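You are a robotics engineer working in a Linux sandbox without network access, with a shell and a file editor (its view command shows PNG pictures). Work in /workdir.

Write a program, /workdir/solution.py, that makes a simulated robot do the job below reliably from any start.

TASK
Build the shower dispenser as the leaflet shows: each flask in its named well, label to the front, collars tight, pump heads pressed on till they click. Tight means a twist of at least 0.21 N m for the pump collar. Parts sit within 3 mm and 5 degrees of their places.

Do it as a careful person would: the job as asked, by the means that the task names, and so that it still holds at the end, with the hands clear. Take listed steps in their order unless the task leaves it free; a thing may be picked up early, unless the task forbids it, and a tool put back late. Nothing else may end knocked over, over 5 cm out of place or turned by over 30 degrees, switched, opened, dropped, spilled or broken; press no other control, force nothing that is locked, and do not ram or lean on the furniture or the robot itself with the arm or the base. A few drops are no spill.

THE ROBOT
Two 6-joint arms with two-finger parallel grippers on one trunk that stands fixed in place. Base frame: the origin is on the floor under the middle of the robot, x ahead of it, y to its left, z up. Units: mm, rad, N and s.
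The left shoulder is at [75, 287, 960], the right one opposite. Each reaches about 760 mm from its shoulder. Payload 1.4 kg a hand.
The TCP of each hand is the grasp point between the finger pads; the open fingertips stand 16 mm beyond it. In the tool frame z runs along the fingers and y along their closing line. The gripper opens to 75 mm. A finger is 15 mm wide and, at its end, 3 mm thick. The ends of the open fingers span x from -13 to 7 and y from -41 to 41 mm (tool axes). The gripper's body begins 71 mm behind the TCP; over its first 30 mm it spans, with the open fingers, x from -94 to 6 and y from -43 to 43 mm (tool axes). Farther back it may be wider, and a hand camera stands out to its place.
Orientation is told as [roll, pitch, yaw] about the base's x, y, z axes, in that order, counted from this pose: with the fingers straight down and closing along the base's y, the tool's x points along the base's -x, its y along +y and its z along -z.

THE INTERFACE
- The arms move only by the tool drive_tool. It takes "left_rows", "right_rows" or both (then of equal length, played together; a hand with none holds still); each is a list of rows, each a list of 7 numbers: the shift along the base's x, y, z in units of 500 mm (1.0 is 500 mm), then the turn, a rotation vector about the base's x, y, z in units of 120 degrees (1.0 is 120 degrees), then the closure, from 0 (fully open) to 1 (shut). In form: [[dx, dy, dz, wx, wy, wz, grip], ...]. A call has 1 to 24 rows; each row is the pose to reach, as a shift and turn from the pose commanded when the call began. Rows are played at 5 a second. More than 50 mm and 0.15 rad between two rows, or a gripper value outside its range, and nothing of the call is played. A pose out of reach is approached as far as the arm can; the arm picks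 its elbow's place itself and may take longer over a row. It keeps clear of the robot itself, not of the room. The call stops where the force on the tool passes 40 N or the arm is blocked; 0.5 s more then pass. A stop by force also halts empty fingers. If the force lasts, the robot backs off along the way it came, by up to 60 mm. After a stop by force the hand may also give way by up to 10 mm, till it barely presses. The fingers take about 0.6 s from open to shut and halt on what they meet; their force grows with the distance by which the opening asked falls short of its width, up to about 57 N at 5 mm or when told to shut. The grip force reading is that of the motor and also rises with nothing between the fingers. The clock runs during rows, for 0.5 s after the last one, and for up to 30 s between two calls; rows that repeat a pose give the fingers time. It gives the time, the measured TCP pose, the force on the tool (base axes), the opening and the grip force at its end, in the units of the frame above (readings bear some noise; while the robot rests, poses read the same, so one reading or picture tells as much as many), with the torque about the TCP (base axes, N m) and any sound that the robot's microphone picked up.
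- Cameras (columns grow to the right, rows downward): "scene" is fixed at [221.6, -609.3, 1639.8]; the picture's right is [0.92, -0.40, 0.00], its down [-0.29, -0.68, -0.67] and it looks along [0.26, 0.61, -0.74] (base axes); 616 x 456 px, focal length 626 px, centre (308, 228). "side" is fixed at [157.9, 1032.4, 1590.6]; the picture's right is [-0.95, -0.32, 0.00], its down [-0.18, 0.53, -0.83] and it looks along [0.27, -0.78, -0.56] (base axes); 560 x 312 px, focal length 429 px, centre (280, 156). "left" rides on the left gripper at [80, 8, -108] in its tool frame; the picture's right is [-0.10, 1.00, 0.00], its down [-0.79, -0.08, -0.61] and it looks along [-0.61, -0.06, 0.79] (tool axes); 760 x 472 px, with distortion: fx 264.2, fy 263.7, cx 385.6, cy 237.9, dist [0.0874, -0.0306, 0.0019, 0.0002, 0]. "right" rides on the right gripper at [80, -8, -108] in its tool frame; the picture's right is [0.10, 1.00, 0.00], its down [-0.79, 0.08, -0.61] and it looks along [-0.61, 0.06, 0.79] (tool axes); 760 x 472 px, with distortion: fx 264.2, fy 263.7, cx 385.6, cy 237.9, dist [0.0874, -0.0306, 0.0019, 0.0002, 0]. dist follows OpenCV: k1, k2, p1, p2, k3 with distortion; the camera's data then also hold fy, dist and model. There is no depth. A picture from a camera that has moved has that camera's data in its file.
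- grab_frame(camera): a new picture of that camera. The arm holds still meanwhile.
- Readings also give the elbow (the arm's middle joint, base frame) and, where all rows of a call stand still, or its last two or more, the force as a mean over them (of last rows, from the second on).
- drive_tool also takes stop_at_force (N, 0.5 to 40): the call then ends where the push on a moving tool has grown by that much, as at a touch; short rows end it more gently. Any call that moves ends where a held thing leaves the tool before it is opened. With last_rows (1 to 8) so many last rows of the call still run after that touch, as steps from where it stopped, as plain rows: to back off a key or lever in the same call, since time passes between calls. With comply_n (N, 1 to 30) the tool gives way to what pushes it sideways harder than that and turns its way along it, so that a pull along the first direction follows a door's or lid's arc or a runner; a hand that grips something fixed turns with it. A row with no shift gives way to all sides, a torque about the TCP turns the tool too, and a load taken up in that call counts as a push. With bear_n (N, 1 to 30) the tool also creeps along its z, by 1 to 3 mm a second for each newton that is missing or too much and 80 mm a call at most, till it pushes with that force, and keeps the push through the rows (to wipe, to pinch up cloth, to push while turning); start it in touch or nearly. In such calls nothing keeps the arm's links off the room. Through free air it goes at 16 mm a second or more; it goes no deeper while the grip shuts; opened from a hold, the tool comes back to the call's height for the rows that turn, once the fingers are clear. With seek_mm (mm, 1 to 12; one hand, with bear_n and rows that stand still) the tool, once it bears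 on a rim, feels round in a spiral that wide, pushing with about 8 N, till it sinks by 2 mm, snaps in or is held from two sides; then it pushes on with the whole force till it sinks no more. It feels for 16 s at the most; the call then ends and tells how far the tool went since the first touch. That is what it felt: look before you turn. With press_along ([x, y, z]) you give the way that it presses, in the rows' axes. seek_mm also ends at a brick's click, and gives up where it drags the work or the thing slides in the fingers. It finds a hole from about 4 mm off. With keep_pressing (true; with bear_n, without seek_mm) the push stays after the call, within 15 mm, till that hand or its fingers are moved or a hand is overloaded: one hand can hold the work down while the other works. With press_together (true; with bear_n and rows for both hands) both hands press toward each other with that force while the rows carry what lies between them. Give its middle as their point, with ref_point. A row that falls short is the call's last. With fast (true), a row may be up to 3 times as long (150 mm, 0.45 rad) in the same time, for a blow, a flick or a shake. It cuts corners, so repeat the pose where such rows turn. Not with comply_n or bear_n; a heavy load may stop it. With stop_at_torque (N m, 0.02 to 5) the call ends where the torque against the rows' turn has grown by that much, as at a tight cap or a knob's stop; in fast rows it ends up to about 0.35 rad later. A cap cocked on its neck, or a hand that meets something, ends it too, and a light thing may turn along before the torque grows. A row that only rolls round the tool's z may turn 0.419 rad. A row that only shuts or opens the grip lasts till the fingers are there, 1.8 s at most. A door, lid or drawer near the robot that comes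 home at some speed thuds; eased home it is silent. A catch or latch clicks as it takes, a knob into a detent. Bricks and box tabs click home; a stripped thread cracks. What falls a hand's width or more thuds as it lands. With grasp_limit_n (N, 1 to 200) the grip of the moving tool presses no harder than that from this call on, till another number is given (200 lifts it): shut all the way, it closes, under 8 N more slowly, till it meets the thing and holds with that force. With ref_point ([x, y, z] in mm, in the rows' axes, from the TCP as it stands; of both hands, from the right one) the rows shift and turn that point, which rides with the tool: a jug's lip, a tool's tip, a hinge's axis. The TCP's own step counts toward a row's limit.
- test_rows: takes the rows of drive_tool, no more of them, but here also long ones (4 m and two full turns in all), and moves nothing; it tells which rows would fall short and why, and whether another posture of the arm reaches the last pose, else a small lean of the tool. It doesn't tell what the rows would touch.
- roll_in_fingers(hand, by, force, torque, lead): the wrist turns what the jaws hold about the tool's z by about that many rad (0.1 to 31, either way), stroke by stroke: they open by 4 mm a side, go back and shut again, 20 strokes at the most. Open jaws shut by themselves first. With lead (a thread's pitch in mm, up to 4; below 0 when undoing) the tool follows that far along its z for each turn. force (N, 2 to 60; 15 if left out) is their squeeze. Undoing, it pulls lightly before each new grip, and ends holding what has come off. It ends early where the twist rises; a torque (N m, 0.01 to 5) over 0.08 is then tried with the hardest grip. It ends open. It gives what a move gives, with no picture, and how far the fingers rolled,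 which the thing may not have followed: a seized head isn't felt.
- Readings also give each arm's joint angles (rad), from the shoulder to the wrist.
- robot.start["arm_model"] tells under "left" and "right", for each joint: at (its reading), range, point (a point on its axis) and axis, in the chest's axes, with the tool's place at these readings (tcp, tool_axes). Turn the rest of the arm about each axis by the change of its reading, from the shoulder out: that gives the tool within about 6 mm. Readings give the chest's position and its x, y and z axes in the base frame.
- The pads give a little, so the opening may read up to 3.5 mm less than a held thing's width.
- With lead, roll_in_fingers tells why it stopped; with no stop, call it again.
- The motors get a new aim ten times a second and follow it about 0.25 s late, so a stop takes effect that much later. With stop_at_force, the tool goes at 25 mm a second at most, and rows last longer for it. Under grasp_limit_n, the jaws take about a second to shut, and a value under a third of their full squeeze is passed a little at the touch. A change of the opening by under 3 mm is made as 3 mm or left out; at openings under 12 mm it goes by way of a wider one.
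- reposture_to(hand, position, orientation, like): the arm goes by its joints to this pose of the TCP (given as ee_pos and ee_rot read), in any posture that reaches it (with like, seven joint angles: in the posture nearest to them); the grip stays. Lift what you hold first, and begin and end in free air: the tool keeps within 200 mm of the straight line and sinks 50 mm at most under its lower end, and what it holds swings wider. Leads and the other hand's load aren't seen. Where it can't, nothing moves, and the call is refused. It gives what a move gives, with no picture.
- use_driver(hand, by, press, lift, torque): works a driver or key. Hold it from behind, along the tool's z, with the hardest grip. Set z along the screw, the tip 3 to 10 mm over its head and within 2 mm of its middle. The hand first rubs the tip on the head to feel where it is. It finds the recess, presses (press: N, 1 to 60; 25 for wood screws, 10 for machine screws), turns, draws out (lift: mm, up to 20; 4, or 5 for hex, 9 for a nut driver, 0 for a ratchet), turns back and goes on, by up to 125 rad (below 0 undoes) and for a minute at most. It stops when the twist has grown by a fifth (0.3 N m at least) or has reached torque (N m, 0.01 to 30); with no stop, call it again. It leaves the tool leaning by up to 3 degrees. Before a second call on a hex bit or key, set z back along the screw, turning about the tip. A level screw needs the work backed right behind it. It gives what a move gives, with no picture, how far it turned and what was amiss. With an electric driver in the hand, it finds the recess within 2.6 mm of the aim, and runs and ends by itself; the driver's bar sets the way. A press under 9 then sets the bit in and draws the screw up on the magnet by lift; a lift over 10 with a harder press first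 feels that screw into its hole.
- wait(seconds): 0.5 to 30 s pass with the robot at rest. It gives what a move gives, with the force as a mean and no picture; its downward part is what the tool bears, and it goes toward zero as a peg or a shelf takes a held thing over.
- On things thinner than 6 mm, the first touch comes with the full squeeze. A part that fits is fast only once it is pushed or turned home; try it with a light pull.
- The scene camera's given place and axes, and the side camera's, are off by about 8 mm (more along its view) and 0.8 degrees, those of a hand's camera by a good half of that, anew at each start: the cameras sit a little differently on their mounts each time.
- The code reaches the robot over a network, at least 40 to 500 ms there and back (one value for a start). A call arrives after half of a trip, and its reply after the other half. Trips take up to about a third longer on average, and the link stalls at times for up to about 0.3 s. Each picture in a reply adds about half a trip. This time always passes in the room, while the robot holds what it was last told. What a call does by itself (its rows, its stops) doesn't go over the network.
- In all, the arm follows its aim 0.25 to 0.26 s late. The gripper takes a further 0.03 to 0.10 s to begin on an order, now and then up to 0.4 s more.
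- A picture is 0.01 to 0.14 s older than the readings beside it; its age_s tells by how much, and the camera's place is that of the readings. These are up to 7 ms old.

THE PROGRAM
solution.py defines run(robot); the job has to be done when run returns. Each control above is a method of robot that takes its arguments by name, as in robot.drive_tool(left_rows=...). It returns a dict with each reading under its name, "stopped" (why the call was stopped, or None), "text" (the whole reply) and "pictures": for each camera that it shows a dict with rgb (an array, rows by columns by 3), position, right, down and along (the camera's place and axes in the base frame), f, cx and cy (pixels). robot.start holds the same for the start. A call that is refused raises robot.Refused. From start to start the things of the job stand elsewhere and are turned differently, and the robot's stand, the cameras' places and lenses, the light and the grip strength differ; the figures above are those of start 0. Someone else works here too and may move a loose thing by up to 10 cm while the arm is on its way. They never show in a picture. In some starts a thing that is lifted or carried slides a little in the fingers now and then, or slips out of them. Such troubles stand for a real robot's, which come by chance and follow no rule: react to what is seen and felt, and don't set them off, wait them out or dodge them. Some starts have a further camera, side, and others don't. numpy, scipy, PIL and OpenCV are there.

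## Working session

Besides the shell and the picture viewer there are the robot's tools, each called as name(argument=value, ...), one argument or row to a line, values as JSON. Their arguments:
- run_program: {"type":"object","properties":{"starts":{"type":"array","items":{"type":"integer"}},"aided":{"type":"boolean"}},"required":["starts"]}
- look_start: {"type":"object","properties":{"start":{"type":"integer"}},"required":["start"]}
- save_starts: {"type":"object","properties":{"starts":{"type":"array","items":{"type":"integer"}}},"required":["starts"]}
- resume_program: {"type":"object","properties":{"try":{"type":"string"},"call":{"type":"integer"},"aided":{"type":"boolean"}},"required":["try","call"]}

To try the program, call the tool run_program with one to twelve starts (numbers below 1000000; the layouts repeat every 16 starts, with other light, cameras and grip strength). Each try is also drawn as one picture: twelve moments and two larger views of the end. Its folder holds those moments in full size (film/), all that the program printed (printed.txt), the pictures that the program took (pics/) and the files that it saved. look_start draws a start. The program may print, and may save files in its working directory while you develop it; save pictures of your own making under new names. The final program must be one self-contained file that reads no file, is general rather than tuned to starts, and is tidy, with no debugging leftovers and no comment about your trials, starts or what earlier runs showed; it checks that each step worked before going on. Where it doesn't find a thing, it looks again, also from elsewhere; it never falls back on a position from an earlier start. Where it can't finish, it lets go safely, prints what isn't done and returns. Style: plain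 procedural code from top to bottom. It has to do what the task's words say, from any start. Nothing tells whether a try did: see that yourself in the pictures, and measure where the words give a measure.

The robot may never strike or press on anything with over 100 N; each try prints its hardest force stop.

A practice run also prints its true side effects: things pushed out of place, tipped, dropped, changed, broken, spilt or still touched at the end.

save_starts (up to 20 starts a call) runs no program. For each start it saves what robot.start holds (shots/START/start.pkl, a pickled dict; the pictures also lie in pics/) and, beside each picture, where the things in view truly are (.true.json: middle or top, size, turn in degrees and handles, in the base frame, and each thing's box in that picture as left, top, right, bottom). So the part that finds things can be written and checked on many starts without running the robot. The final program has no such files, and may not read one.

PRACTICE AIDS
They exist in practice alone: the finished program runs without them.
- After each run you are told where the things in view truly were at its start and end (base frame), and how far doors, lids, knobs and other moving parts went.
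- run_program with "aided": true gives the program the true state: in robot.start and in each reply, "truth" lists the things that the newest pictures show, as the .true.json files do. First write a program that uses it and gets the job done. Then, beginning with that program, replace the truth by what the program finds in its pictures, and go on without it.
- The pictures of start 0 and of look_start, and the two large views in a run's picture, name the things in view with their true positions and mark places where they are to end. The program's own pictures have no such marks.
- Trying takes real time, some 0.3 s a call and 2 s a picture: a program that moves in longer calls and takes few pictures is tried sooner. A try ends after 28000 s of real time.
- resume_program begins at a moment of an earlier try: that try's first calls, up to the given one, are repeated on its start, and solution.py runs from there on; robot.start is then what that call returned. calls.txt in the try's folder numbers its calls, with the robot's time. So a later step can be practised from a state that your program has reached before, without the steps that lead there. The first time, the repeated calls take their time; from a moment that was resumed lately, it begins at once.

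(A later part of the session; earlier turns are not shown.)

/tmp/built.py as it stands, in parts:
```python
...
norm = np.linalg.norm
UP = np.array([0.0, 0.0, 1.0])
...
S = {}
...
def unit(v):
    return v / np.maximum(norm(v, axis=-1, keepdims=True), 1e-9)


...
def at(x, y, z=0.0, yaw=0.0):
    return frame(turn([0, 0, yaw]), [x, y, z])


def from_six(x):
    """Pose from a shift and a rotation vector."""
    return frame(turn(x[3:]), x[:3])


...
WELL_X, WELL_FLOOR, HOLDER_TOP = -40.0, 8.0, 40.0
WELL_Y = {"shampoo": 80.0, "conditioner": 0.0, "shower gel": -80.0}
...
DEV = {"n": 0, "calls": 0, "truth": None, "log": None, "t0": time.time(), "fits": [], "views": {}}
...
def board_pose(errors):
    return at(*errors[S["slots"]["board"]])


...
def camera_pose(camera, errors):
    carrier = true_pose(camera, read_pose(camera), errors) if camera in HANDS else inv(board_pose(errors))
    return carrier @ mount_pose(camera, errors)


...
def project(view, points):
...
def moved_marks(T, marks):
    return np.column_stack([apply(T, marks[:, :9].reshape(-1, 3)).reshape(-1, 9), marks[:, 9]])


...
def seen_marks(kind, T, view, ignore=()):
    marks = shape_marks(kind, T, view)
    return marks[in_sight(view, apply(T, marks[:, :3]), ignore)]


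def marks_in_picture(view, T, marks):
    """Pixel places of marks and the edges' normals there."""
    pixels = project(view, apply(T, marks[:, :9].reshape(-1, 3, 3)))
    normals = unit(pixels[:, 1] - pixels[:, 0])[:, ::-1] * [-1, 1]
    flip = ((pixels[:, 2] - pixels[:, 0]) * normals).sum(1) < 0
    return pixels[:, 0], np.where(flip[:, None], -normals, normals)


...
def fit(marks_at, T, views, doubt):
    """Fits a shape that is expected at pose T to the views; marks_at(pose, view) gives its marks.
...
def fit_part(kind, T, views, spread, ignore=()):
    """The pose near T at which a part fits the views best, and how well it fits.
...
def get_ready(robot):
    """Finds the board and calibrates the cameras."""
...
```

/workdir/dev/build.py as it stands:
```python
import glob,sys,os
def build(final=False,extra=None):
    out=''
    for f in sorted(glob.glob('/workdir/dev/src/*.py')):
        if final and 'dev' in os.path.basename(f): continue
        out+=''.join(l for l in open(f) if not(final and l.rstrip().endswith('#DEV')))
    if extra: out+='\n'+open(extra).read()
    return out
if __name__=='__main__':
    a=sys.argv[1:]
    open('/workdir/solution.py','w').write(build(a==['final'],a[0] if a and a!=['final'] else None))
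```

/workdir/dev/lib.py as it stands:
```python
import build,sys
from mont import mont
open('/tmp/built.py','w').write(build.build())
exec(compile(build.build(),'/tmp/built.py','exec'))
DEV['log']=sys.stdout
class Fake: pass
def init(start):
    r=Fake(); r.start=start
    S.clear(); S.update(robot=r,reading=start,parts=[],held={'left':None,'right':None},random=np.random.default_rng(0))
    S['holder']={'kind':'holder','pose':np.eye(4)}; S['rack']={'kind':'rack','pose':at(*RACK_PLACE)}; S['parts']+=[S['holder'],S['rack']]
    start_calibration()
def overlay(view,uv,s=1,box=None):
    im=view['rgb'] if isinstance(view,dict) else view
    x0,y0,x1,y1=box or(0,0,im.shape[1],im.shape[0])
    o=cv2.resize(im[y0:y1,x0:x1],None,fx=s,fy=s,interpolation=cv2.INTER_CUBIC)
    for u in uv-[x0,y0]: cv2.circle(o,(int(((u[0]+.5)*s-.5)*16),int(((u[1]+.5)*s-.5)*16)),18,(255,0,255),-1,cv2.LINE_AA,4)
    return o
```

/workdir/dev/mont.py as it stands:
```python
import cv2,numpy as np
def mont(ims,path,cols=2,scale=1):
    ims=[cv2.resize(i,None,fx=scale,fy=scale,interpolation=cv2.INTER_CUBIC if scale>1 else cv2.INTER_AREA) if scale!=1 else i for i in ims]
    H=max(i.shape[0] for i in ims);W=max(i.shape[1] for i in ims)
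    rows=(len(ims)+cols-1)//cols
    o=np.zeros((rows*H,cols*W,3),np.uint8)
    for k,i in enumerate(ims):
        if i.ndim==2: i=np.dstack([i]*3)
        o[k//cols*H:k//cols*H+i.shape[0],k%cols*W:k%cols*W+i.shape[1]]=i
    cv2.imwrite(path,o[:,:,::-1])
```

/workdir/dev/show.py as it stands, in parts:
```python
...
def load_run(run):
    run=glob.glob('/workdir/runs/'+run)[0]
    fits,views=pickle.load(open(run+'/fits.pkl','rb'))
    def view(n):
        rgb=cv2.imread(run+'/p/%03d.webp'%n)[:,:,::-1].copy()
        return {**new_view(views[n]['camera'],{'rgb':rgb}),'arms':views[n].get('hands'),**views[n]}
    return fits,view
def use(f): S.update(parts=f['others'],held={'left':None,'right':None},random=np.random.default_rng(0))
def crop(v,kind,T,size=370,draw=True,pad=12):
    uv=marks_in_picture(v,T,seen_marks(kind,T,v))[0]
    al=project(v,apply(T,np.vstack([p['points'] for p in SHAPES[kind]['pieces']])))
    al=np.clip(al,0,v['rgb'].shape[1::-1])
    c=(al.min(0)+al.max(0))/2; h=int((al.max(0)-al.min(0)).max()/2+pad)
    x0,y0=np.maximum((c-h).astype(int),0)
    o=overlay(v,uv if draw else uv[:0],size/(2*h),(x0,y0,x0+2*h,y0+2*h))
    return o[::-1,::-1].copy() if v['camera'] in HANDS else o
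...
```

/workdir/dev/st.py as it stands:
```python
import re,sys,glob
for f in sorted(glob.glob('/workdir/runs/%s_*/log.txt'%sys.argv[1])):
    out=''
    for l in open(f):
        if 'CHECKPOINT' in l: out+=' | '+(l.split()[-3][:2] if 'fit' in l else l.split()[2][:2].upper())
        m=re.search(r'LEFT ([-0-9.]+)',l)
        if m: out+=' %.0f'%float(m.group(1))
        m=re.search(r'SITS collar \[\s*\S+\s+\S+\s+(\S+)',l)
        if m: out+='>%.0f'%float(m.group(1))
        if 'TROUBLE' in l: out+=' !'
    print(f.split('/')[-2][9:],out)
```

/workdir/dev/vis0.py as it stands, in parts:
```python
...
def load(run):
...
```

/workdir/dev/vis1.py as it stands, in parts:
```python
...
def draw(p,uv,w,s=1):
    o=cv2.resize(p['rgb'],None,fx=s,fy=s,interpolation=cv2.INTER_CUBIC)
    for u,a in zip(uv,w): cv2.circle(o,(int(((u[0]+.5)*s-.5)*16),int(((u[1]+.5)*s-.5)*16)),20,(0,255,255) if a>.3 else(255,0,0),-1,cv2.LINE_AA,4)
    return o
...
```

```bash
cd /workdir/dev && ./seg 014_start21 160 262 " cal | ink |watch" | grep -E "fit#|LEFT|TAKE" | cut -c1-150 | head -44
```

```text
[167] fit#34 collar [50,51] dx [-1.7 0.9 -0.4 -2 1.8 0.2] -> [-45.2 80.7 172.5 1.7 1.8 0.4] 0.46
[170] fit#35 collar [52,53] dx [-0.1 0.1 -0.1 -0.4 0 0] -> [-41.6 77.9 165.8 0.1 1 0.6] 0.54
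[170] fit#36 flask [52,53] dx [0.3 -0.7 -0.1 0 0 -0.4] -> [-40.1 78.2 7.5 -0.1 -0.5 0.3] 0.45
[170] fit#37 stem [52] dx [0.5 -0.6 1.2 0 0 0] -> [-39.9 78.4 32.2 0 -0 0.1] 0.42
[175] fit#38 collar [54,55] dx [0.8 0.6 1.2 3 -3 -0.1] -> [-35.9 83.5 131.6 -3.9 -4.4 0.1] 0.47
[175] LEFT 12.56 [0.61 -0.52 -0] [([-34.8,82.8,142],29,5)]
[184] fit#39 collar [56,57] dx [-0.5 -0.4 -0.4 -1.4 1 0] -> [-38.7 81.6 129.6 0.4 0.5 0.2] 0.52
[184] LEFT 10.57 [0.61 -0.52 -0] [([-36.7,81.6,140],30,1)]
[190] fit#40 collar [58,59] dx [0.1 0 -0 -0.2 -0.1 -0] -> [-38.3 82 130.4 -1.1 -0.8 0.1] 0.5
[190] LEFT 11.42 [0.61 -0.52 -0] [([-35.6,80.7,140],29,2)]
[195] fit#41 collar [60,61] dx [0.3 0.2 0.2 0.3 -0.5 -0] -> [-38.5 78.1 129.4 -0.9 -1 0.3] 0.49
[195] LEFT 10.39 [0.61 -0.52 -0] [([-36.3,77.6,140],30,2)]
[200] fit#42 collar [62,63] dx [0.3 0.3 0.5 1.4 -1.3 -0] -> [-39.6 79.3 129.7 -2.2 -2 -0] 0.43
[200] LEFT 10.66 [0.61 -0.52 -0] [([-37.3,77.5,140],29,1)]
[206] fit#43 collar [64,65] dx [-0.4 -0.4 -0.4 -1.4 1.3 0.1] -> [-38.9 82.2 129.2 1.1 0.5 0.3] 0.49
[206] LEFT 10.22 [0.61 -0.52 -0] [([-36.7,81.6,140],30,2)]
[212] fit#44 collar [66,67] dx [-0.1 -0.2 -0.1 0 0.1 -0] -> [-39.7 82.4 129.7 -0.7 -1.1 0] 0.52
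[212] LEFT 10.75 [0.61 -0.52 -0] [([-37.7,81.5,140],29,2)]
[217] fit#45 collar [68,69] dx [0.1 0.1 0.3 0.7 -0.7 -0] -> [-38.3 79.6 129.6 -1 -1.5 0.8] 0.41
[217] LEFT 10.63 [0.61 -0.52 -0] [([-36.4,78.6,140],30,2)]
[224] fit#46 collar [70,71] dx [-0.9 -0.8 -0.4 -0.7 0.9 0] -> [-39.8 77.1 172.7 0.3 0.9 -0.2] 0.58
[224] fit#47 flask [70,71] dx [-0.8 2 0 -0.1 -0 -1.2] -> [-40.9 80.2 7.5 -0.2 -0.4 -0.9] 0.37
[224] fit#48 stem [70] dx [-0.1 -0.5 1.7 -0 -0 -0] -> [-41.1 78.9 32.7 -0 0 -0.4] 0.47
[230] fit#49 collar [72,73] dx [0.1 0.1 0 -0.1 0.4 -0] -> [-36.5 83.4 130.8 -0.6 -1.3 -0.5] 0.43
[230] LEFT 11.83 [0.16 -0.14 -0] [([-32.8,82,141],29,2)]
[235] fit#50 collar [74,75] dx [0.4 0.3 0.2 0.4 -0.6 -0] -> [-40.5 81.3 129.6 -1.2 -0.9 -0.5] 0.48
[235] LEFT 10.59 [0.16 -0.14 -0] [([-37.5,79.5,140],29,1)]
[241] fit#51 collar [76,77] dx [-1.1 -1.1 -1 -2.9 2.6 0.1] -> [-42.2 81.8 128.8 2 2 -0.1] 0.51
[241] LEFT 9.77 [0.16 -0.14 -0] [([-39.7,81.3,138],29,1)]
[247] fit#52 collar [78,79] dx [1.3 1.2 0.8 2 -1.9 -0.1] -> [-38.4 79.8 129.3 -2.5 -2.7 -0.2] 0.5
[247] LEFT 10.26 [0.16 -0.14 -0] [([-36.4,78.6,140],29,5)]
[253] fit#53 collar [80,81] dx [-0.3 -0.2 0.2 0.3 -0.4 -0] -> [-40.7 79.5 129.2 -1.4 -1.3 -0.3] 0.48
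[253] LEFT 10.19 [0.16 -0.14 -0] [([-38.4,78.4,139],29,2)]
[259] fit#54 collar [82,83] dx [-0.6 -0.6 -0.4 -0.9 0.7 0] -> [-40 81.9 125.6 0.2 0.5 -0.4] 0.61
[259] LEFT 6.57 [0.16 -0.14 -0] [([-36.6,80.6,135],29,1)]
```

```bash
cd /workdir/dev && python st.py 012 | sed -E 's/\| (fl|st|he|TI|EN)[^|]*//g'; ./seg 012_start18 168 176 " cal | ink |watch" | cut -c1-150;  ./seg 012_start4 197 205 " cal | ink |watch" | cut -c1-150
```

```text
11  | co 7>0 | co 22 10>0 | co 6>0 
13  | co 8>0 | co 9>-0 | co 6>-0 
16  | co 7>0 | co 7>1 | co 7>0 
17  | co 6>1 | co 5>1 | co 7>0 
18  | co 12 ! | co ! | co ! 
19  | co 7>0 | co 8>0 | co 7>0 
22  | co 6>0 | co 7>1 | co 6>0 
23  | co 6>0 | co 9>0 | co 11>-0 
25  | co ! | co 6>1 | co 6>1 | co 5>0 
4  | co ! | co 6>0 | co 11 ! | co ! | co ! 
5  | co ! | co 12>1 | co 7>0 | co 6>0 
8  | co 7>1 | co 11>1 | co 6>0 
[168] r 4 [-45.4 72.8 149] 44.2 58.1 lag [0.4 1.6 3.6 0.1] F [-3.3,-3.3,0.8] Tz -0.01 w 32.8 27 
[170] fit#32 collar [52,53] dx [0.6 -0.3 1.2 2.8 -3 -0.1] -> [-38.2 82.1 130.8 -3.8 -3.5 -0.6] 0.43
[170] LEFT 11.79 [([-38.1,80,141],13,5)]
[171] r 1 [-44 73.4 151.1] 44 58.6 lag [0 0 0.8 0.1] F [-3.8,-2.5,-0.2] Tz -0.03 w 32.8 27 
[172] r 1 [-43.9 73.3 151.2] 44 58.6 lag [0.1 -0.1 0.9 0.1] F [0,-0.9,0] Tz -0.01 w 44.7 0 
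[173] r 5 [-74.3 42.8 176.6] 44.2 58.5 lag [0.3 -0.9 -0.7 0.1] F [2.8,0.9,-0.6] Tz -0.02 w 44.7 0 
[175] fit#33 collar [54,55] dx [1.6 0.2 4.3 -0.2 0.3 0] -> [-39.4 80.2 125.3 0.3 0.2 -0.2] 0.23
[175] TROUBLE the shampoo collar does not sit right
[175] CHECKPOINT fit the shampoo collar call 175
[197] r 3 [-43.4 -4.4 150.5] 45 40.1 lag [4.4 2.7 4.7 0.2] F [1.9,1.5,4.1] Tz 0.01 w 32.7 28 
[199] fit#44 collar [62,63] dx [-0.2 -0.9 0.3 0.1 -0.4 -0] -> [-36.8 1.8 129.9 -1.2 -0.9 -0.1] 0.57
[199] LEFT 10.88 [([-37,1.3,140],-15,0)]
[200] r 1 [-42.4 -3.9 151.6] 45 40.5 lag [0.5 0.7 1 0] F [1.5,0.7,0.8] Tz -0.01 w 32.7 27 
[201] r 1 [-42.8 -4.3 150.7] 44.9 40.2 lag [0.1 0.3 0.1 -0] F [0.4,0.1,-1.3] Tz -0.05 w 44.9 0 
[202] r 5 [-64.5 -26.2 188.9] 44.8 40.2 lag [1.3 0.8 -0.1 -0.2] F [1.1,1,0] Tz 0 w 44.9 0 
[204] fit#45 collar [64,65] dx [1.5 0.2 4.2 -0.4 0.8 0] -> [-39.5 0.5 125.2 0.8 0.4 -0] 0.24
[204] TROUBLE the conditioner collar does not sit right
[204] CHECKPOINT fit the conditioner collar call 204
```

```bash
cd /workdir/dev && cat > /tmp/x.py <<'E'
import sys; sys.path.insert(0,'/workdir/dev')
from show import *
ims=[]
for run,ks in ('012_start18',(32,33)),('012_start4',(44,45)),('014_start21',(52,54)):
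    fits,view=load_run(run)
    for k in ks:
        f=fits[k]; use(f)
        for n in sorted(f['views'],key=lambda n:view(n)['camera']):
            v=view(n); ims.append(crop(v,'collar',f['T'],size=340,draw=False,pad=26))
mont(ims,'/workdir/v/a.png',4)
E
python /tmp/x.py
```

```text
(no output)
```

View /workdir/v/a.png

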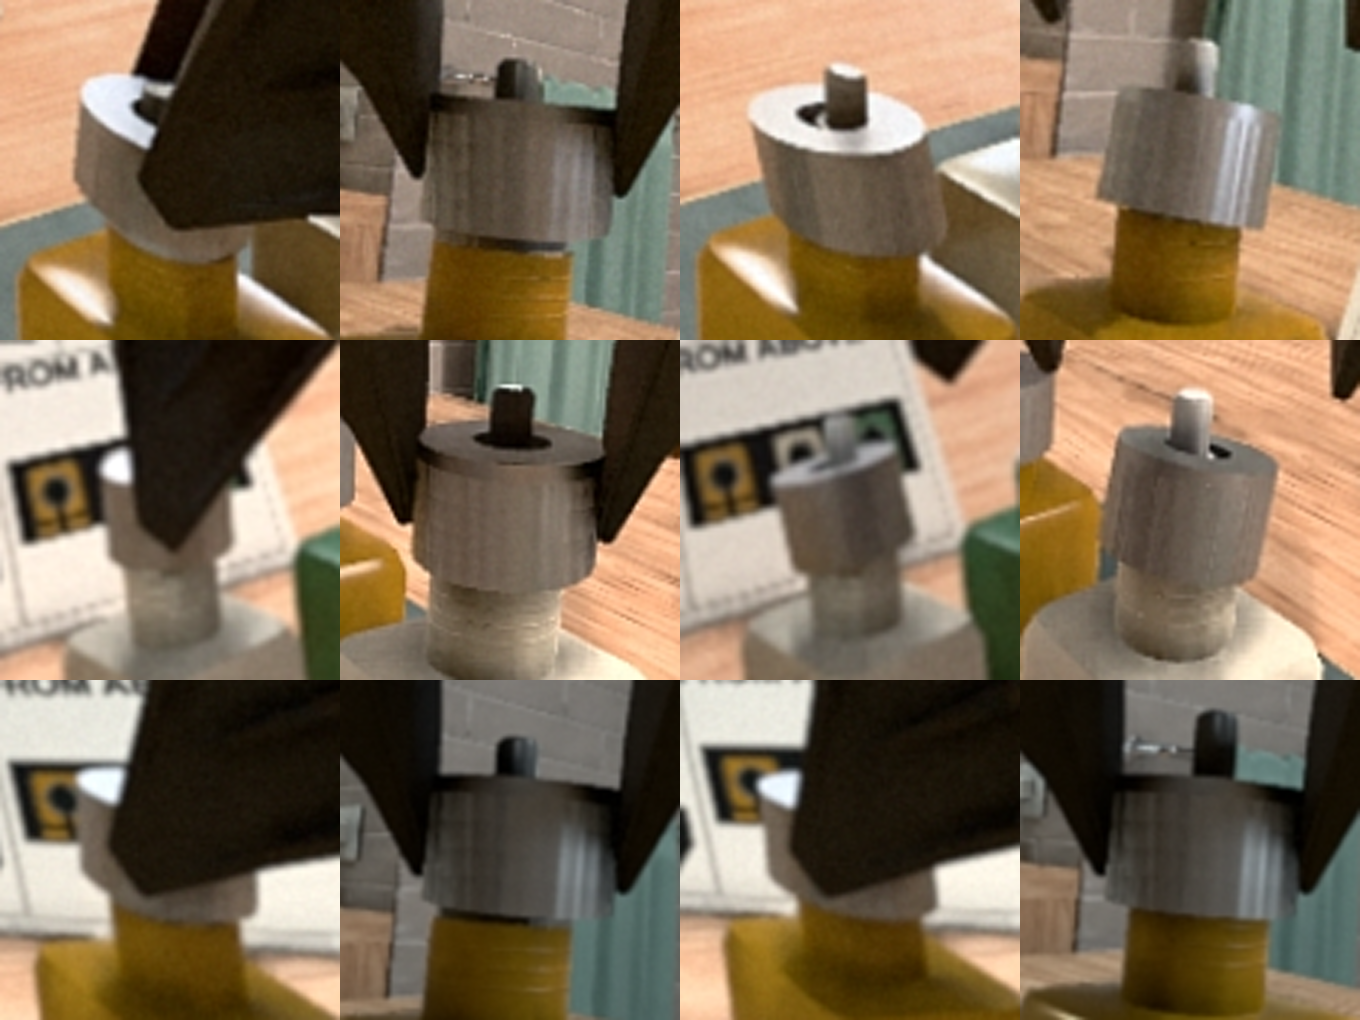

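```bash
cd /workdir/dev && cat > t_off.py <<'E'
import sys; sys.path.insert(0,'/workdir/dev')
from show import *
DEV['quiet']=True
Z={'flask':8,'stem':31,'collar':110}
def measure(f,v,draw=None):
    use(f); y=min(WELL_Y.values(),key=lambda y:abs(y-f['T'][1,3]))
    part={'kind':f['kind'],'pose':f['T']}; S['parts']=[dict(p) for p in S['parts']]+[part]
    tower=[p for p in S['parts'][2:-1] if norm(p['pose'][:2,3]-[WELL_X,y])<10]
    for p in tower: p['pose']=at(WELL_X,y,Z[p['kind']])
    def marks_at(T,view):
        m=np.vstack([moved_marks(p['pose'],seen_marks(p['kind'],T@p['pose'],view,[p])) for p in tower]); return m[m[:,2]>ZMIN]
    doubt=np.diag([2,2,2,.01,.01,.01])**2
    x,left,m1=fit(marks_at,np.eye(4),[v],doubt)
    T,m2=fit_part(f['kind'],f['T'],[v],[2,2,2,.01,.01,.01],[part])
    a=unit(np.cross(UP,f['T'][:3,3]-v['pose'][:3,3]))
    if draw is not None:
        uv=np.vstack([marks_in_picture(v,from_six(x),marks_at(from_six(x),v))[0],marks_in_picture(v,T,seen_marks(f['kind'],T,v,[part]))[0]])
        c=project(v,f['T'][:3,3]); h=int(45*v['f']/norm(f['T'][:3,3]-v['pose'][:3,3])); x0,y0=np.maximum((c-h).astype(int),0)
        draw.append(overlay(v,uv,340/(2*h),(x0,y0,x0+2*h,y0+2*h))[::-1,::-1].copy())
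    return a,a@(T[:3,3]-[WELL_X,y,0]-x[:3]),a@x[:3],a@(T-f['T'])[:3,3],m1,m2
ZMIN=float(os.environ.get('ZMIN',85))
if __name__=='__main__':
  ims=[]
  for a in sys.argv[1:]:
    run,kind=a.split(':'); fits,view=load_run(run); print(run)
    for i,f in enumerate(fits):
        if (f['kind']==kind or str(i) in kind.split(',')) and f['held'] and len(f['views'])==2 and f['T'][2,3]<(140 if f['kind']=='collar' else 166):
            r=[measure(f,view(n),ims) for n in f['views']]
            print('  #%d y%d z%.1f'%(i,f['T'][1,3],f['T'][2,3]),*['| off %.1f (tow %.1f part %.1f) %.2f %.2f'%x[1:] for x in r])
  mont(ims[:12],'/workdir/v/a.png',4)
E
python t_off.py 014_start21:collar 014_start27:collar
```

```text
014_start21
  #38 y83 z131.6 | off -0.3 (tow -0.5 part 0.0) 0.33 0.52 | off 4.7 (tow 0.6 part -0.1) 0.30 0.44
  #39 y81 z129.6 | off 0.6 (tow -0.6 part -0.1) 0.34 0.48 | off 2.5 (tow -0.5 part -0.1) 0.51 0.53
  #40 y82 z130.4 | off 0.0 (tow -0.0 part -0.0) 0.48 0.49 | off 3.1 (tow -0.6 part -0.1) 0.47 0.45
  #41 y78 z129.4 | off -1.4 (tow -1.0 part -0.1) 0.38 0.50 | off 0.8 (tow -1.0 part -0.1) 0.42 0.47
  #42 y79 z129.7 | off -1.2 (tow 0.5 part -0.0) 0.34 0.45 | off 0.7 (tow -0.9 part -0.0) 0.49 0.38
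  #43 y82 z129.2 | off -0.3 (tow 0.9 part -0.0) 0.37 0.47 | off 2.0 (tow 0.2 part -0.1) 0.46 0.46
  #44 y82 z129.7 | off 1.7 (tow -0.3 part -0.0) 0.27 0.48 | off 0.5 (tow 1.3 part -0.1) 0.34 0.50
  #45 y79 z129.6 | off -1.3 (tow -0.4 part -0.1) 0.37 0.49 | off 1.5 (tow -0.7 part -0.1) 0.48 0.40
  #49 y83 z130.8 | off -0.9 (tow 0.2 part -0.2) 0.32 0.50 | off 1.5 (tow 3.2 part -0.0) 0.35 0.36
  #50 y81 z129.6 | off 0.7 (tow 0.4 part -0.1) 0.38 0.49 | off 1.5 (tow -0.8 part -0.1) 0.35 0.46
  #51 y81 z128.8 | off 3.3 (tow -0.6 part -0.1) 0.49 0.49 | off 0.9 (tow -0.7 part -0.1) 0.36 0.47
  #52 y79 z129.3 | off -0.2 (tow -1.2 part -0.1) 0.39 0.50 | off 0.9 (tow -0.2 part -0.1) 0.36 0.44
  #53 y79 z129.2 | off -0.1 (tow 0.3 part -0.1) 0.42 0.45 | off -1.0 (tow 0.2 part -0.1) 0.38 0.47
  #54 y81 z125.6 | off 2.2 (tow -1.0 part -0.1) 0.30 0.49 | off 1.3 (tow 0.3 part 0.0) 0.35 0.63
014_start27
  #36 y83 z132.0 | off -1.0 (tow -0.4 part -0.0) 0.36 0.47 | off 3.0 (tow 2.2 part 0.0) 0.34 0.41
  #37 y80 z126.6 | off 1.7 (tow -1.4 part -0.1) 0.30 0.54 | off 0.5 (tow 0.5 part 0.0) 0.46 0.38
  #44 y5 z129.5 | off -2.2 (tow -1.1 part -1.3) 0.49 0.35 | off 6.2 (tow 3.0 part 0.0) 0.28 0.47
  #45 y0 z125.1 | off -0.1 (tow 0.6 part 0.1) 0.42 0.47 | off -0.2 (tow 0.6 part -0.1) 0.43 0.48
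  #53 y-78 z128.5 | off -2.2 (tow -1.1 part -0.3) 0.43 0.37 | off 1.9 (tow 3.4 part -0.0) 0.23 0.40
  #54 y-77 z128.7 | off -1.7 (tow -0.6 part -0.5) 0.43 0.50 | off 1.3 (tow 3.2 part -0.1) 0.29 0.39
  #55 y-77 z126.8 | off -1.1 (tow -0.1 part -1.0) 0.44 0.58 | off 1.6 (tow 1.7 part -0.0) 0.42 0.53
  #56 y-79 z129.0 | off -3.3 (tow -1.0 part -0.5) 0.49 0.52 | off 2.4 (tow 1.8 part -0.0) 0.44 0.43
  #57 y-80 z129.3 | off -3.4 (tow -0.2 part -0.5) 0.40 0.57 | off 0.2 (tow 2.7 part -0.0) 0.32 0.38
  #58 y-76 z129.4 | off -2.8 (tow -0.3 part -0.7) 0.42 0.53 | off 2.8 (tow 4.2 part -0.0) 0.35 0.45
  #59 y-77 z125.9 | off 0.1 (tow 0.6 part -0.6) 0.53 0.63 | off -0.7 (tow 2.0 part -0.0) 0.46 0.52
```

View /workdir/v/a.png

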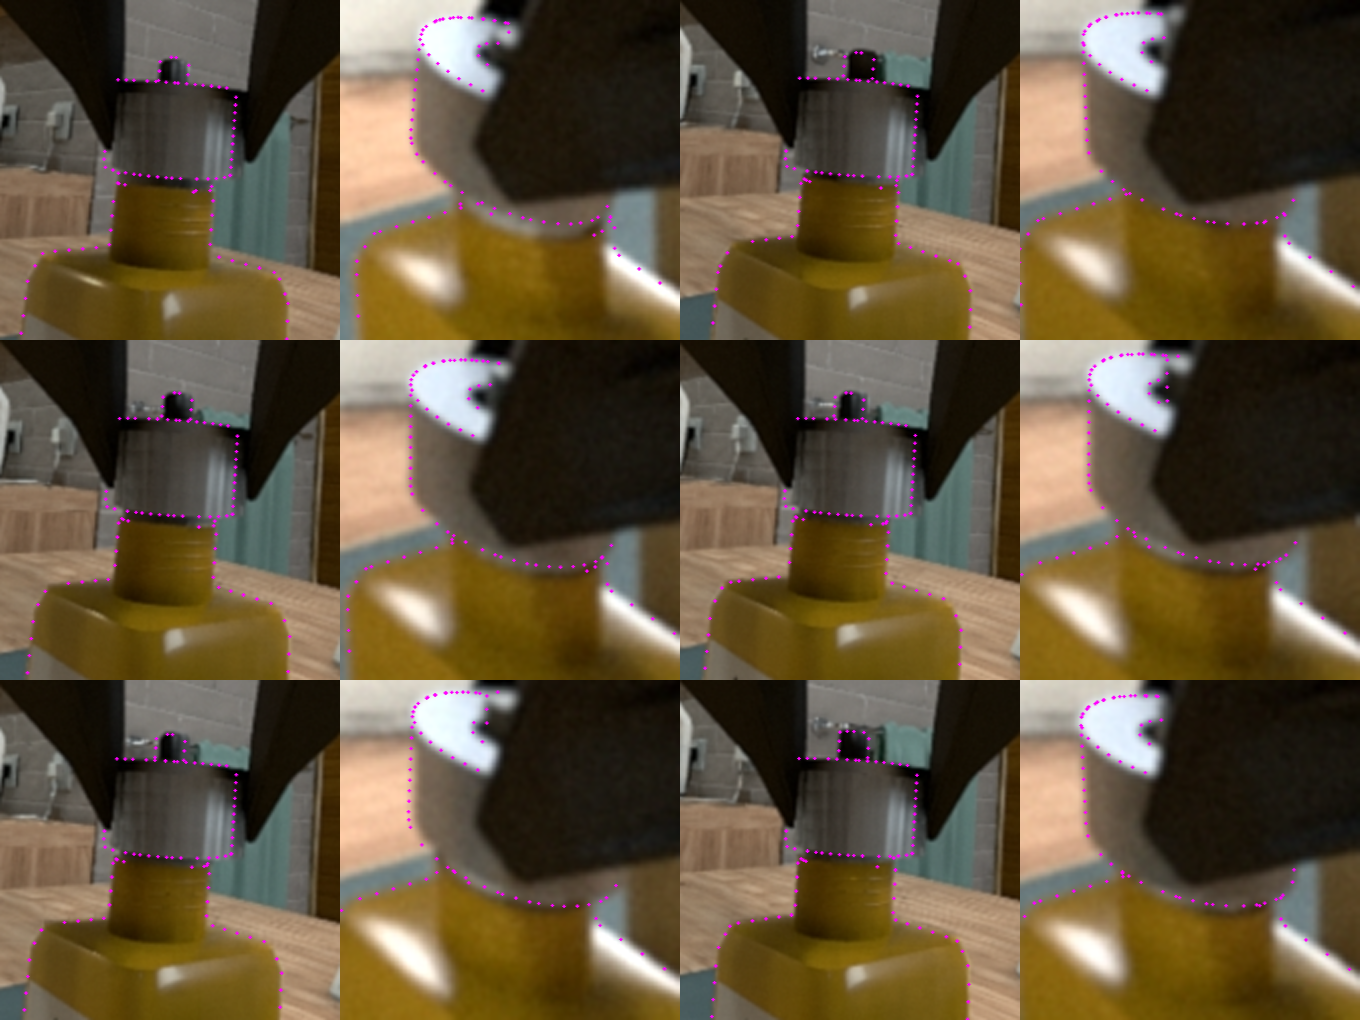

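```bash
cd /workdir/dev && cat > t_tow.py <<'E'
import sys; sys.path.insert(0,'/workdir/dev')
from show import *
DEV['quiet']=True
Z={'flask':8,'stem':31,'collar':110}
def tower(f,v,zmin,draw=None):
    use(f); y=min(WELL_Y.values(),key=lambda y:abs(y-f['T'][1,3]))
    S['parts']=[dict(p) for p in S['parts']]+[{'kind':'stem','pose':f['T']}]
    tower=[p for p in S['parts'][2:] if norm(p['pose'][:2,3]-[WELL_X,y])<10 and p['pose'][2,3]<140]
    for p in tower: p['pose']=at(WELL_X,y,Z[p['kind']])
    def marks_at(T,view):
        m=np.vstack([moved_marks(p['pose'],seen_marks(p['kind'],T@p['pose'],view,[p])) for p in tower]); return m[m[:,2]>zmin]
    a=unit(np.cross(UP,f['T'][:3,3]-v['pose'][:3,3]))
    doubt=np.diag([1.5,1.5,1.5,.01,.01,.01])**2
    x,left,m1=fit(marks_at,np.eye(4),[v],doubt)
    if draw is not None:
        uv=marks_in_picture(v,from_six(x),marks_at(from_six(x),v))[0]; P=np.array([WELL_X,y,130])
        c=project(v,P); h=int(42*v['f']/((P-v['pose'][:3,3])@v['pose'][:3,2])); x0,y0=np.maximum((c-h).astype(int),0)
        draw.append(overlay(v,uv,280/(2*h),(x0,y0,x0+2*h,y0+2*h))[::-1,::-1].copy())
    return a@x[:3],m1,a@(f['T'][:3,3]-[WELL_X,y,0]),len(tower)
ims=[]
for run in sys.argv[1:]:
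    fits,view=load_run(run); print(run)
    for i,f in enumerate(fits):
        if f['kind']=='stem' and not f['held'] and len(f['views'])==1 and f['T'][2,3]>20 and fits[i-1]['kind']=='flask':
            s=''
            for n in fits[i-1]['views']:
                r=[tower(f,view(n),z,ims if z==85 else None) for z in (50,85,108)]
                s+=' | old %4.1f new'%r[0][2]+''.join(' %4.1f(%2d)'%(x[0],100*x[1]) for x in r)
            print('  #%3d y%3d %d'%(i,f['T'][1,3],r[0][3]),s)
mont(ims[:24],'/workdir/v/a.png',6)
E
python t_tow.py 014_start27 014_start31 014_start21 014_start33 014_start4 014_start18
```

```text
014_start27
  # 35 y 77 2  | old -1.0 new -1.2(44) -1.3(43) -0.9(32) | old -2.4 new -0.6(44) -0.9(43) -1.0(41)
  # 43 y  0 2  | old -0.0 new -0.2(49) -0.1(46) -0.1(39) | old  0.1 new  0.9(39)  1.0(41)  1.1(43)
  # 52 y-80 2  | old -1.5 new -1.0(45) -1.1(42) -1.4(40) | old  0.4 new  2.0(44)  2.0(45)  2.0(46)
  # 96 y 77 3  | old -3.0 new -2.3(31) -2.3(31) -2.8(38) | old -0.7 new  0.5(45)  0.6(44)  0.6(43)
  #104 y -1 3  | old -2.1 new -2.0(42) -2.0(39) -2.1(37) | old  0.1 new  0.2(43)  0.2(42)  0.2(42)
  #111 y-81 3  | old -1.3 new -0.8(36) -0.9(33) -1.1(34) | old -0.4 new -0.0(51)  0.0(48)  0.1(49)
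014_start31
  # 36 y 78 2  | old -0.8 new -0.9(41) -0.8(38) -0.7(43) | old -0.8 new  0.2(43)  0.4(45)  0.5(49)
  # 47 y 78 2  | old -2.2 new -2.1(39) -2.1(40) -2.1(42) | old -0.3 new  0.9(40)  1.1(39)  1.3(32)
  # 70 y 78 2  | old -1.6 new -1.3(38) -1.3(38) -1.6(44) | old -0.6 new  0.5(48)  0.5(49)  0.7(48)
  # 76 y  0 2  | old -1.3 new -1.0(52) -1.1(44) -1.3(40) | old  0.7 new  1.2(54)  1.3(47)  1.2(34)
  # 83 y-81 2  | old -0.5 new -0.1(40) -0.2(39) -0.5(32) | old -2.2 new -0.5(48) -0.5(46) -0.4(42)
  # 94 y-80 2  | old -0.5 new -0.1(39) -0.3(37) -0.5(35) | old -1.0 new  0.4(49)  0.5(47)  0.6(41)
  #132 y 77 3  | old -1.8 new -1.8(39) -1.8(39) -1.8(41) | old -0.9 new -0.4(39) -0.4(39) -0.4(38)
  #139 y -1 3  | old -1.5 new -1.0(36) -1.0(32) -1.1(29) | old -0.5 new  0.4(43)  0.6(44)  0.7(46)
  #146 y-80 3  | old -0.3 new  0.1(34)  0.2(31)  0.0(30) | old -0.7 new  0.4(48)  0.5(48)  0.6(49)
014_start21
  # 37 y 78 2  | old -1.2 new -1.2(46) -1.2(44) -1.2(39) | old -1.0 new -1.5(42) -1.4(40) -1.2(42)
  # 48 y 78 2  | old  0.2 new  0.5(40)  0.5(40)  0.3(40) | old -1.5 new -0.8(49) -0.8(43) -0.8(40)
  # 60 y  0 2  | old  0.2 new -0.2(44) -0.1(41)  0.1(34) | old -1.1 new -1.4(53) -1.2(49) -1.1(49)
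  # 66 y-81 2  | old -0.7 new -0.6(44) -0.5(39) -0.6(33) | old -1.0 new -0.0(53)  0.0(52)  0.1(48)
  #105 y 77 3  | old -2.3 new -2.2(35) -2.2(35) -2.4(38) | old -0.4 new -0.5(38) -0.6(37) -0.6(37)
  #112 y -2 3  | old -1.8 new -0.9(34) -1.1(33) -1.3(29) | old -0.8 new -0.5(40) -0.6(40) -0.6(37)
  #119 y-80 3  | old  0.0 new  0.2(45)  0.2(42)  0.2(41) | old -0.6 new -0.6(47) -0.5(44) -0.6(47)
014_start33
  # 40 y 77 2  | old -1.4 new -1.4(38) -1.4(40) -1.5(38) | old -1.4 new -0.3(47) -0.4(46) -0.5(38)
  # 51 y 79 2  | old -0.9 new -0.6(42) -0.6(40) -0.7(39) | old -0.5 new  0.4(50)  0.4(47)  0.3(40)
  # 59 y  0 2  | old  0.3 new  0.4(49)  0.4(42)  0.2(39) | old  0.5 new  0.6(58)  0.7(56)  0.7(50)
  # 65 y-80 2  | old -0.3 new  0.1(32) -0.1(38) -0.3(42) | old  0.2 new  1.2(49)  1.3(49)  1.5(45)
  #104 y 77 3  | old -2.0 new -1.5(33) -1.5(33) -1.8(37) | old -1.3 new -0.8(40) -0.8(39) -0.8(39)
  #111 y -1 3  | old -1.6 new -1.7(33) -1.6(33) -1.5(33) | old  0.0 new -1.9(42) -1.9(42) -1.8(42)
  #118 y-81 3  | old -0.5 new -0.4(40) -0.3(37) -0.2(36) | old -1.2 new -0.7(52) -0.6(53) -0.6(52)
014_start4
  # 36 y 79 2  | old -0.8 new -0.9(50) -0.9(49) -0.8(46) | old -0.1 new  0.2(49)  0.3(43)  0.5(35)
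  # 49 y  0 2  | old -0.7 new -0.7(54) -0.7(51) -0.7(41) | old  0.6 new  1.7(57)  1.7(53)  1.7(49)
  # 55 y-80 2  | old -1.1 new -0.6(33) -0.8(35) -1.0(40) | old -0.1 new  0.5(49)  0.4(49)  0.3(41)
  # 94 y 79 3  | old -0.5 new -0.4(44) -0.4(44) -0.5(44) | old -1.0 new  0.0(44)  0.1(45)  0.2(45)
  #106 y -1 3  | old -1.3 new -1.0(39) -1.0(37) -1.0(32) | old -0.8 new  0.2(52)  0.3(51)  0.4(49)
  #113 y-79 3  | old  0.8 new  0.5(26)  0.4(32)  0.4(36) | old  0.1 new  0.6(42)  0.5(45)  0.5(49)
014_start18
  # 71 y 78 2  | old -0.4 new -0.5(41) -0.5(40) -0.4(40) | old -1.2 new  0.0(43) -0.0(42) -0.1(49)
  # 77 y  0 2  | old  0.0 new  0.3(52)  0.2(48)  0.1(35) | old -0.3 new  0.7(55)  0.8(52)  0.9(53)
  # 87 y-80 2  | old -0.7 new -0.8(50) -0.8(43) -0.7(35) | old -0.6 new  0.3(55)  0.3(50)  0.2(44)
  #125 y 78 3  | old -1.3 new -1.2(41) -1.2(41) -1.3(40) | old -0.5 new  1.0(44)  1.0(44)  1.1(45)
  #133 y -1 3  | old -1.8 new -1.9(31) -1.8(30) -1.6(30) | old -0.1 new  0.8(41)  0.8(41)  0.8(39)
  #149 y-79 3  | old  0.7 new  0.3(35)  0.5(36)  0.5(36) | old -0.4 new  0.7(51)  0.8(54)  0.9(55)
```

View /workdir/v/a.png

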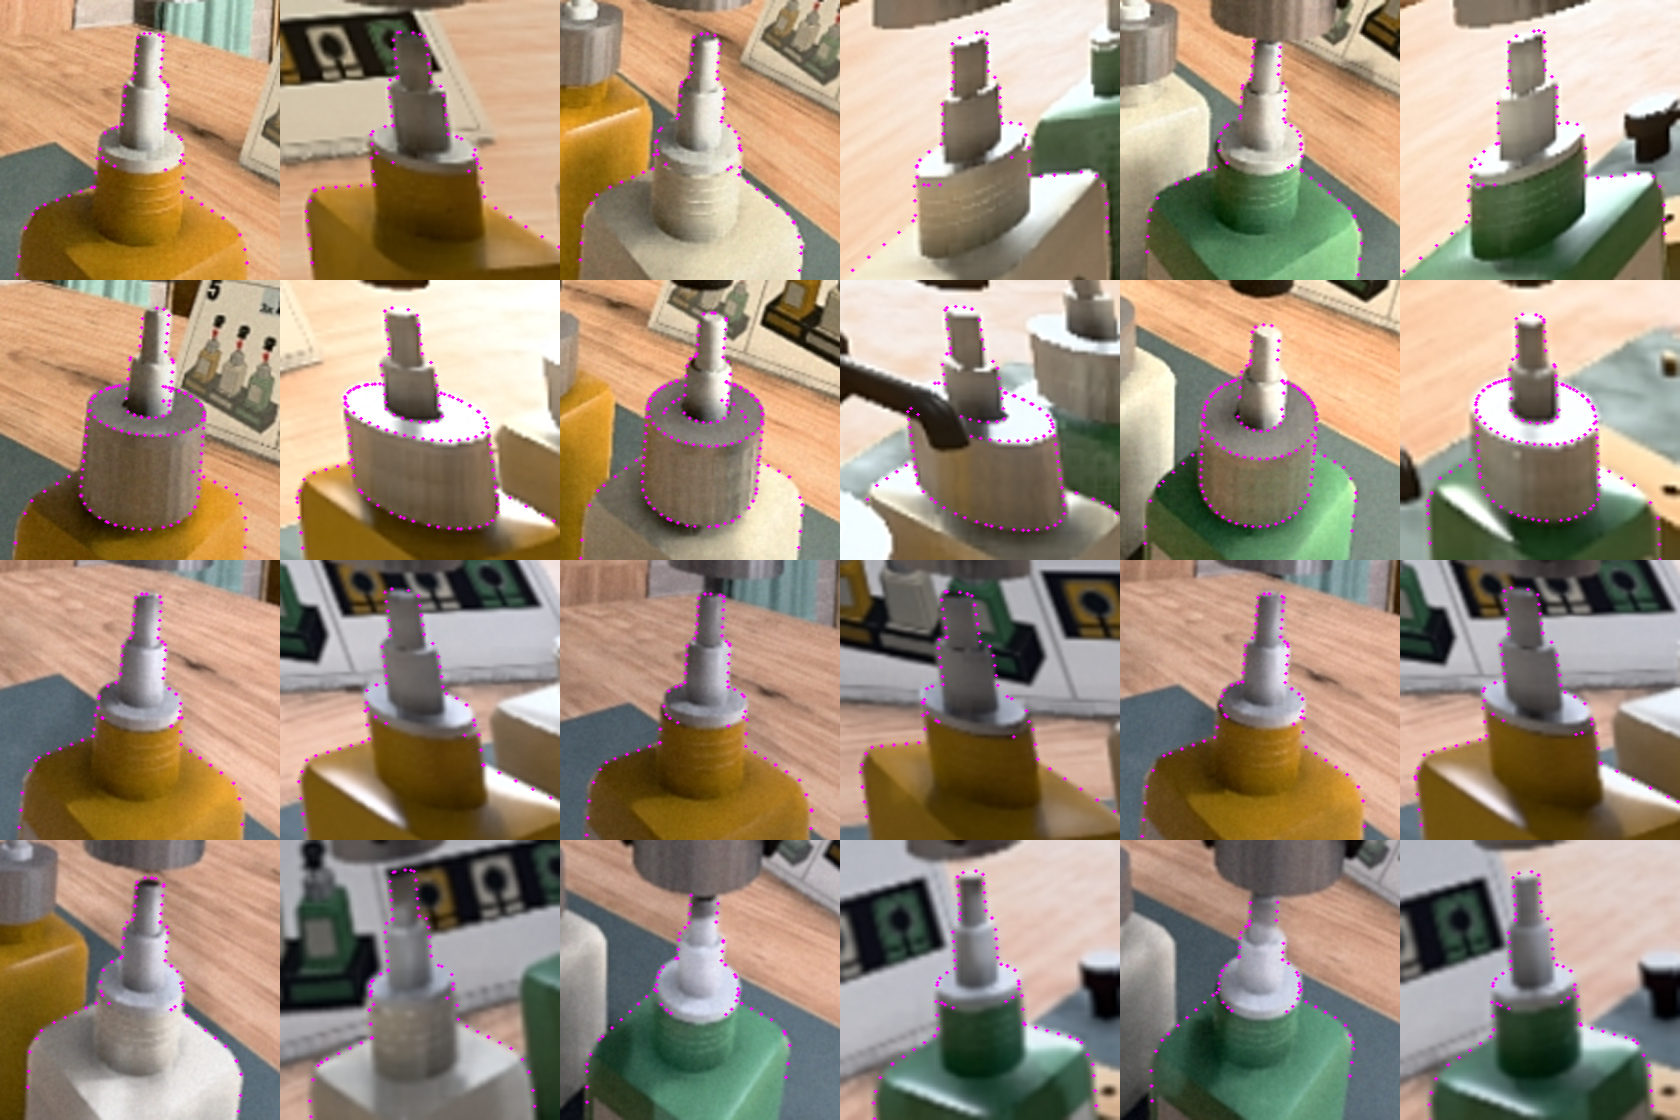

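```bash
cd /workdir/dev && cat > /tmp/x.py <<'E'
import sys; sys.path.insert(0,'/workdir/dev')
from lib import *
DEV['log']=open('/tmp/ready.log','w')
for s,px in (7,[(100,122),(88,290)]),(3,[(216,102),(100,390),(160,240)]),(13,[(45,380)]):
    d=pickle.load(open(f'/workdir/shots/{s}/start.pkl','rb')); r=Fake(); r.start=d; get_ready(r)
    p=d['pictures']['scene']; C=board_pose(S['errors'])@camera_pose('scene',S['errors'])
    for u,v in px:
        ray=C[:3,:3]@[(u-p['cx'])/p['f'],(v-p['cy'])/p['f'],1]
        print(s,[(C[:3,3]+ray*(z-C[2,3])/ray[2]).round() for z in (893,850)])
print(d['arm_model']['left'])
E
python /tmp/x.py
```

```text
7 [array([188., 260., 893.]), array([173., 338., 850.])]
7 [array([ 210., -228.,  893.]), array([ 197., -183.,  850.])]
3 [array([176., 383., 893.]), array([151., 448., 850.])]
3 [array([ 226., -328.,  893.]), array([ 205., -305.,  850.])]
3 [array([205., -43., 893.]), array([182.,  -3., 850.])]
13 [array([ 112., -383.,  893.]), array([  88., -366.,  850.])]
{'at': [0.81297, 0.38886, 0.00017, 1.3542, 1.39626, 1.57376, 0.81053], 'range': [[-2.58309, 3.01942], [-1.53589, 2.05949], [0.0, 0.0], [0.03491, 3.05433], [-1.53589, 1.53589], [0.03491, 3.10669], [-2.05949, 2.05949]], 'point': [[60.0, 300.0, -40.9], [73.7, 285.5, 0.0], [73.7, 285.5, 0.0], [142.5, 212.8, 244.3], [315.5, 30.0, 261.4], [342.8, 1.2, 187.5], [315.8, 29.9, 152.1]], 'axis': [[0.0, 0.0, -1.0], [0.7263, 0.6874, 0.0], [0.0, 0.0, 0.0], [0.7263, 0.6874, 0.0], [0.7263, 0.6874, 0.0], [0.6874, -0.7263, 0.0024], [-0.0038, -0.0003, 1.0]], 'slides': [False, False, False, False, False, False, False], 'tcp': [272.3, 30.0, 21.0], 'tool_axes': [[-1.0, 0.0023, -0.0038], [0.0023, 1.0, 0.0003], [0.0038, 0.0003, -1.0]]}
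```

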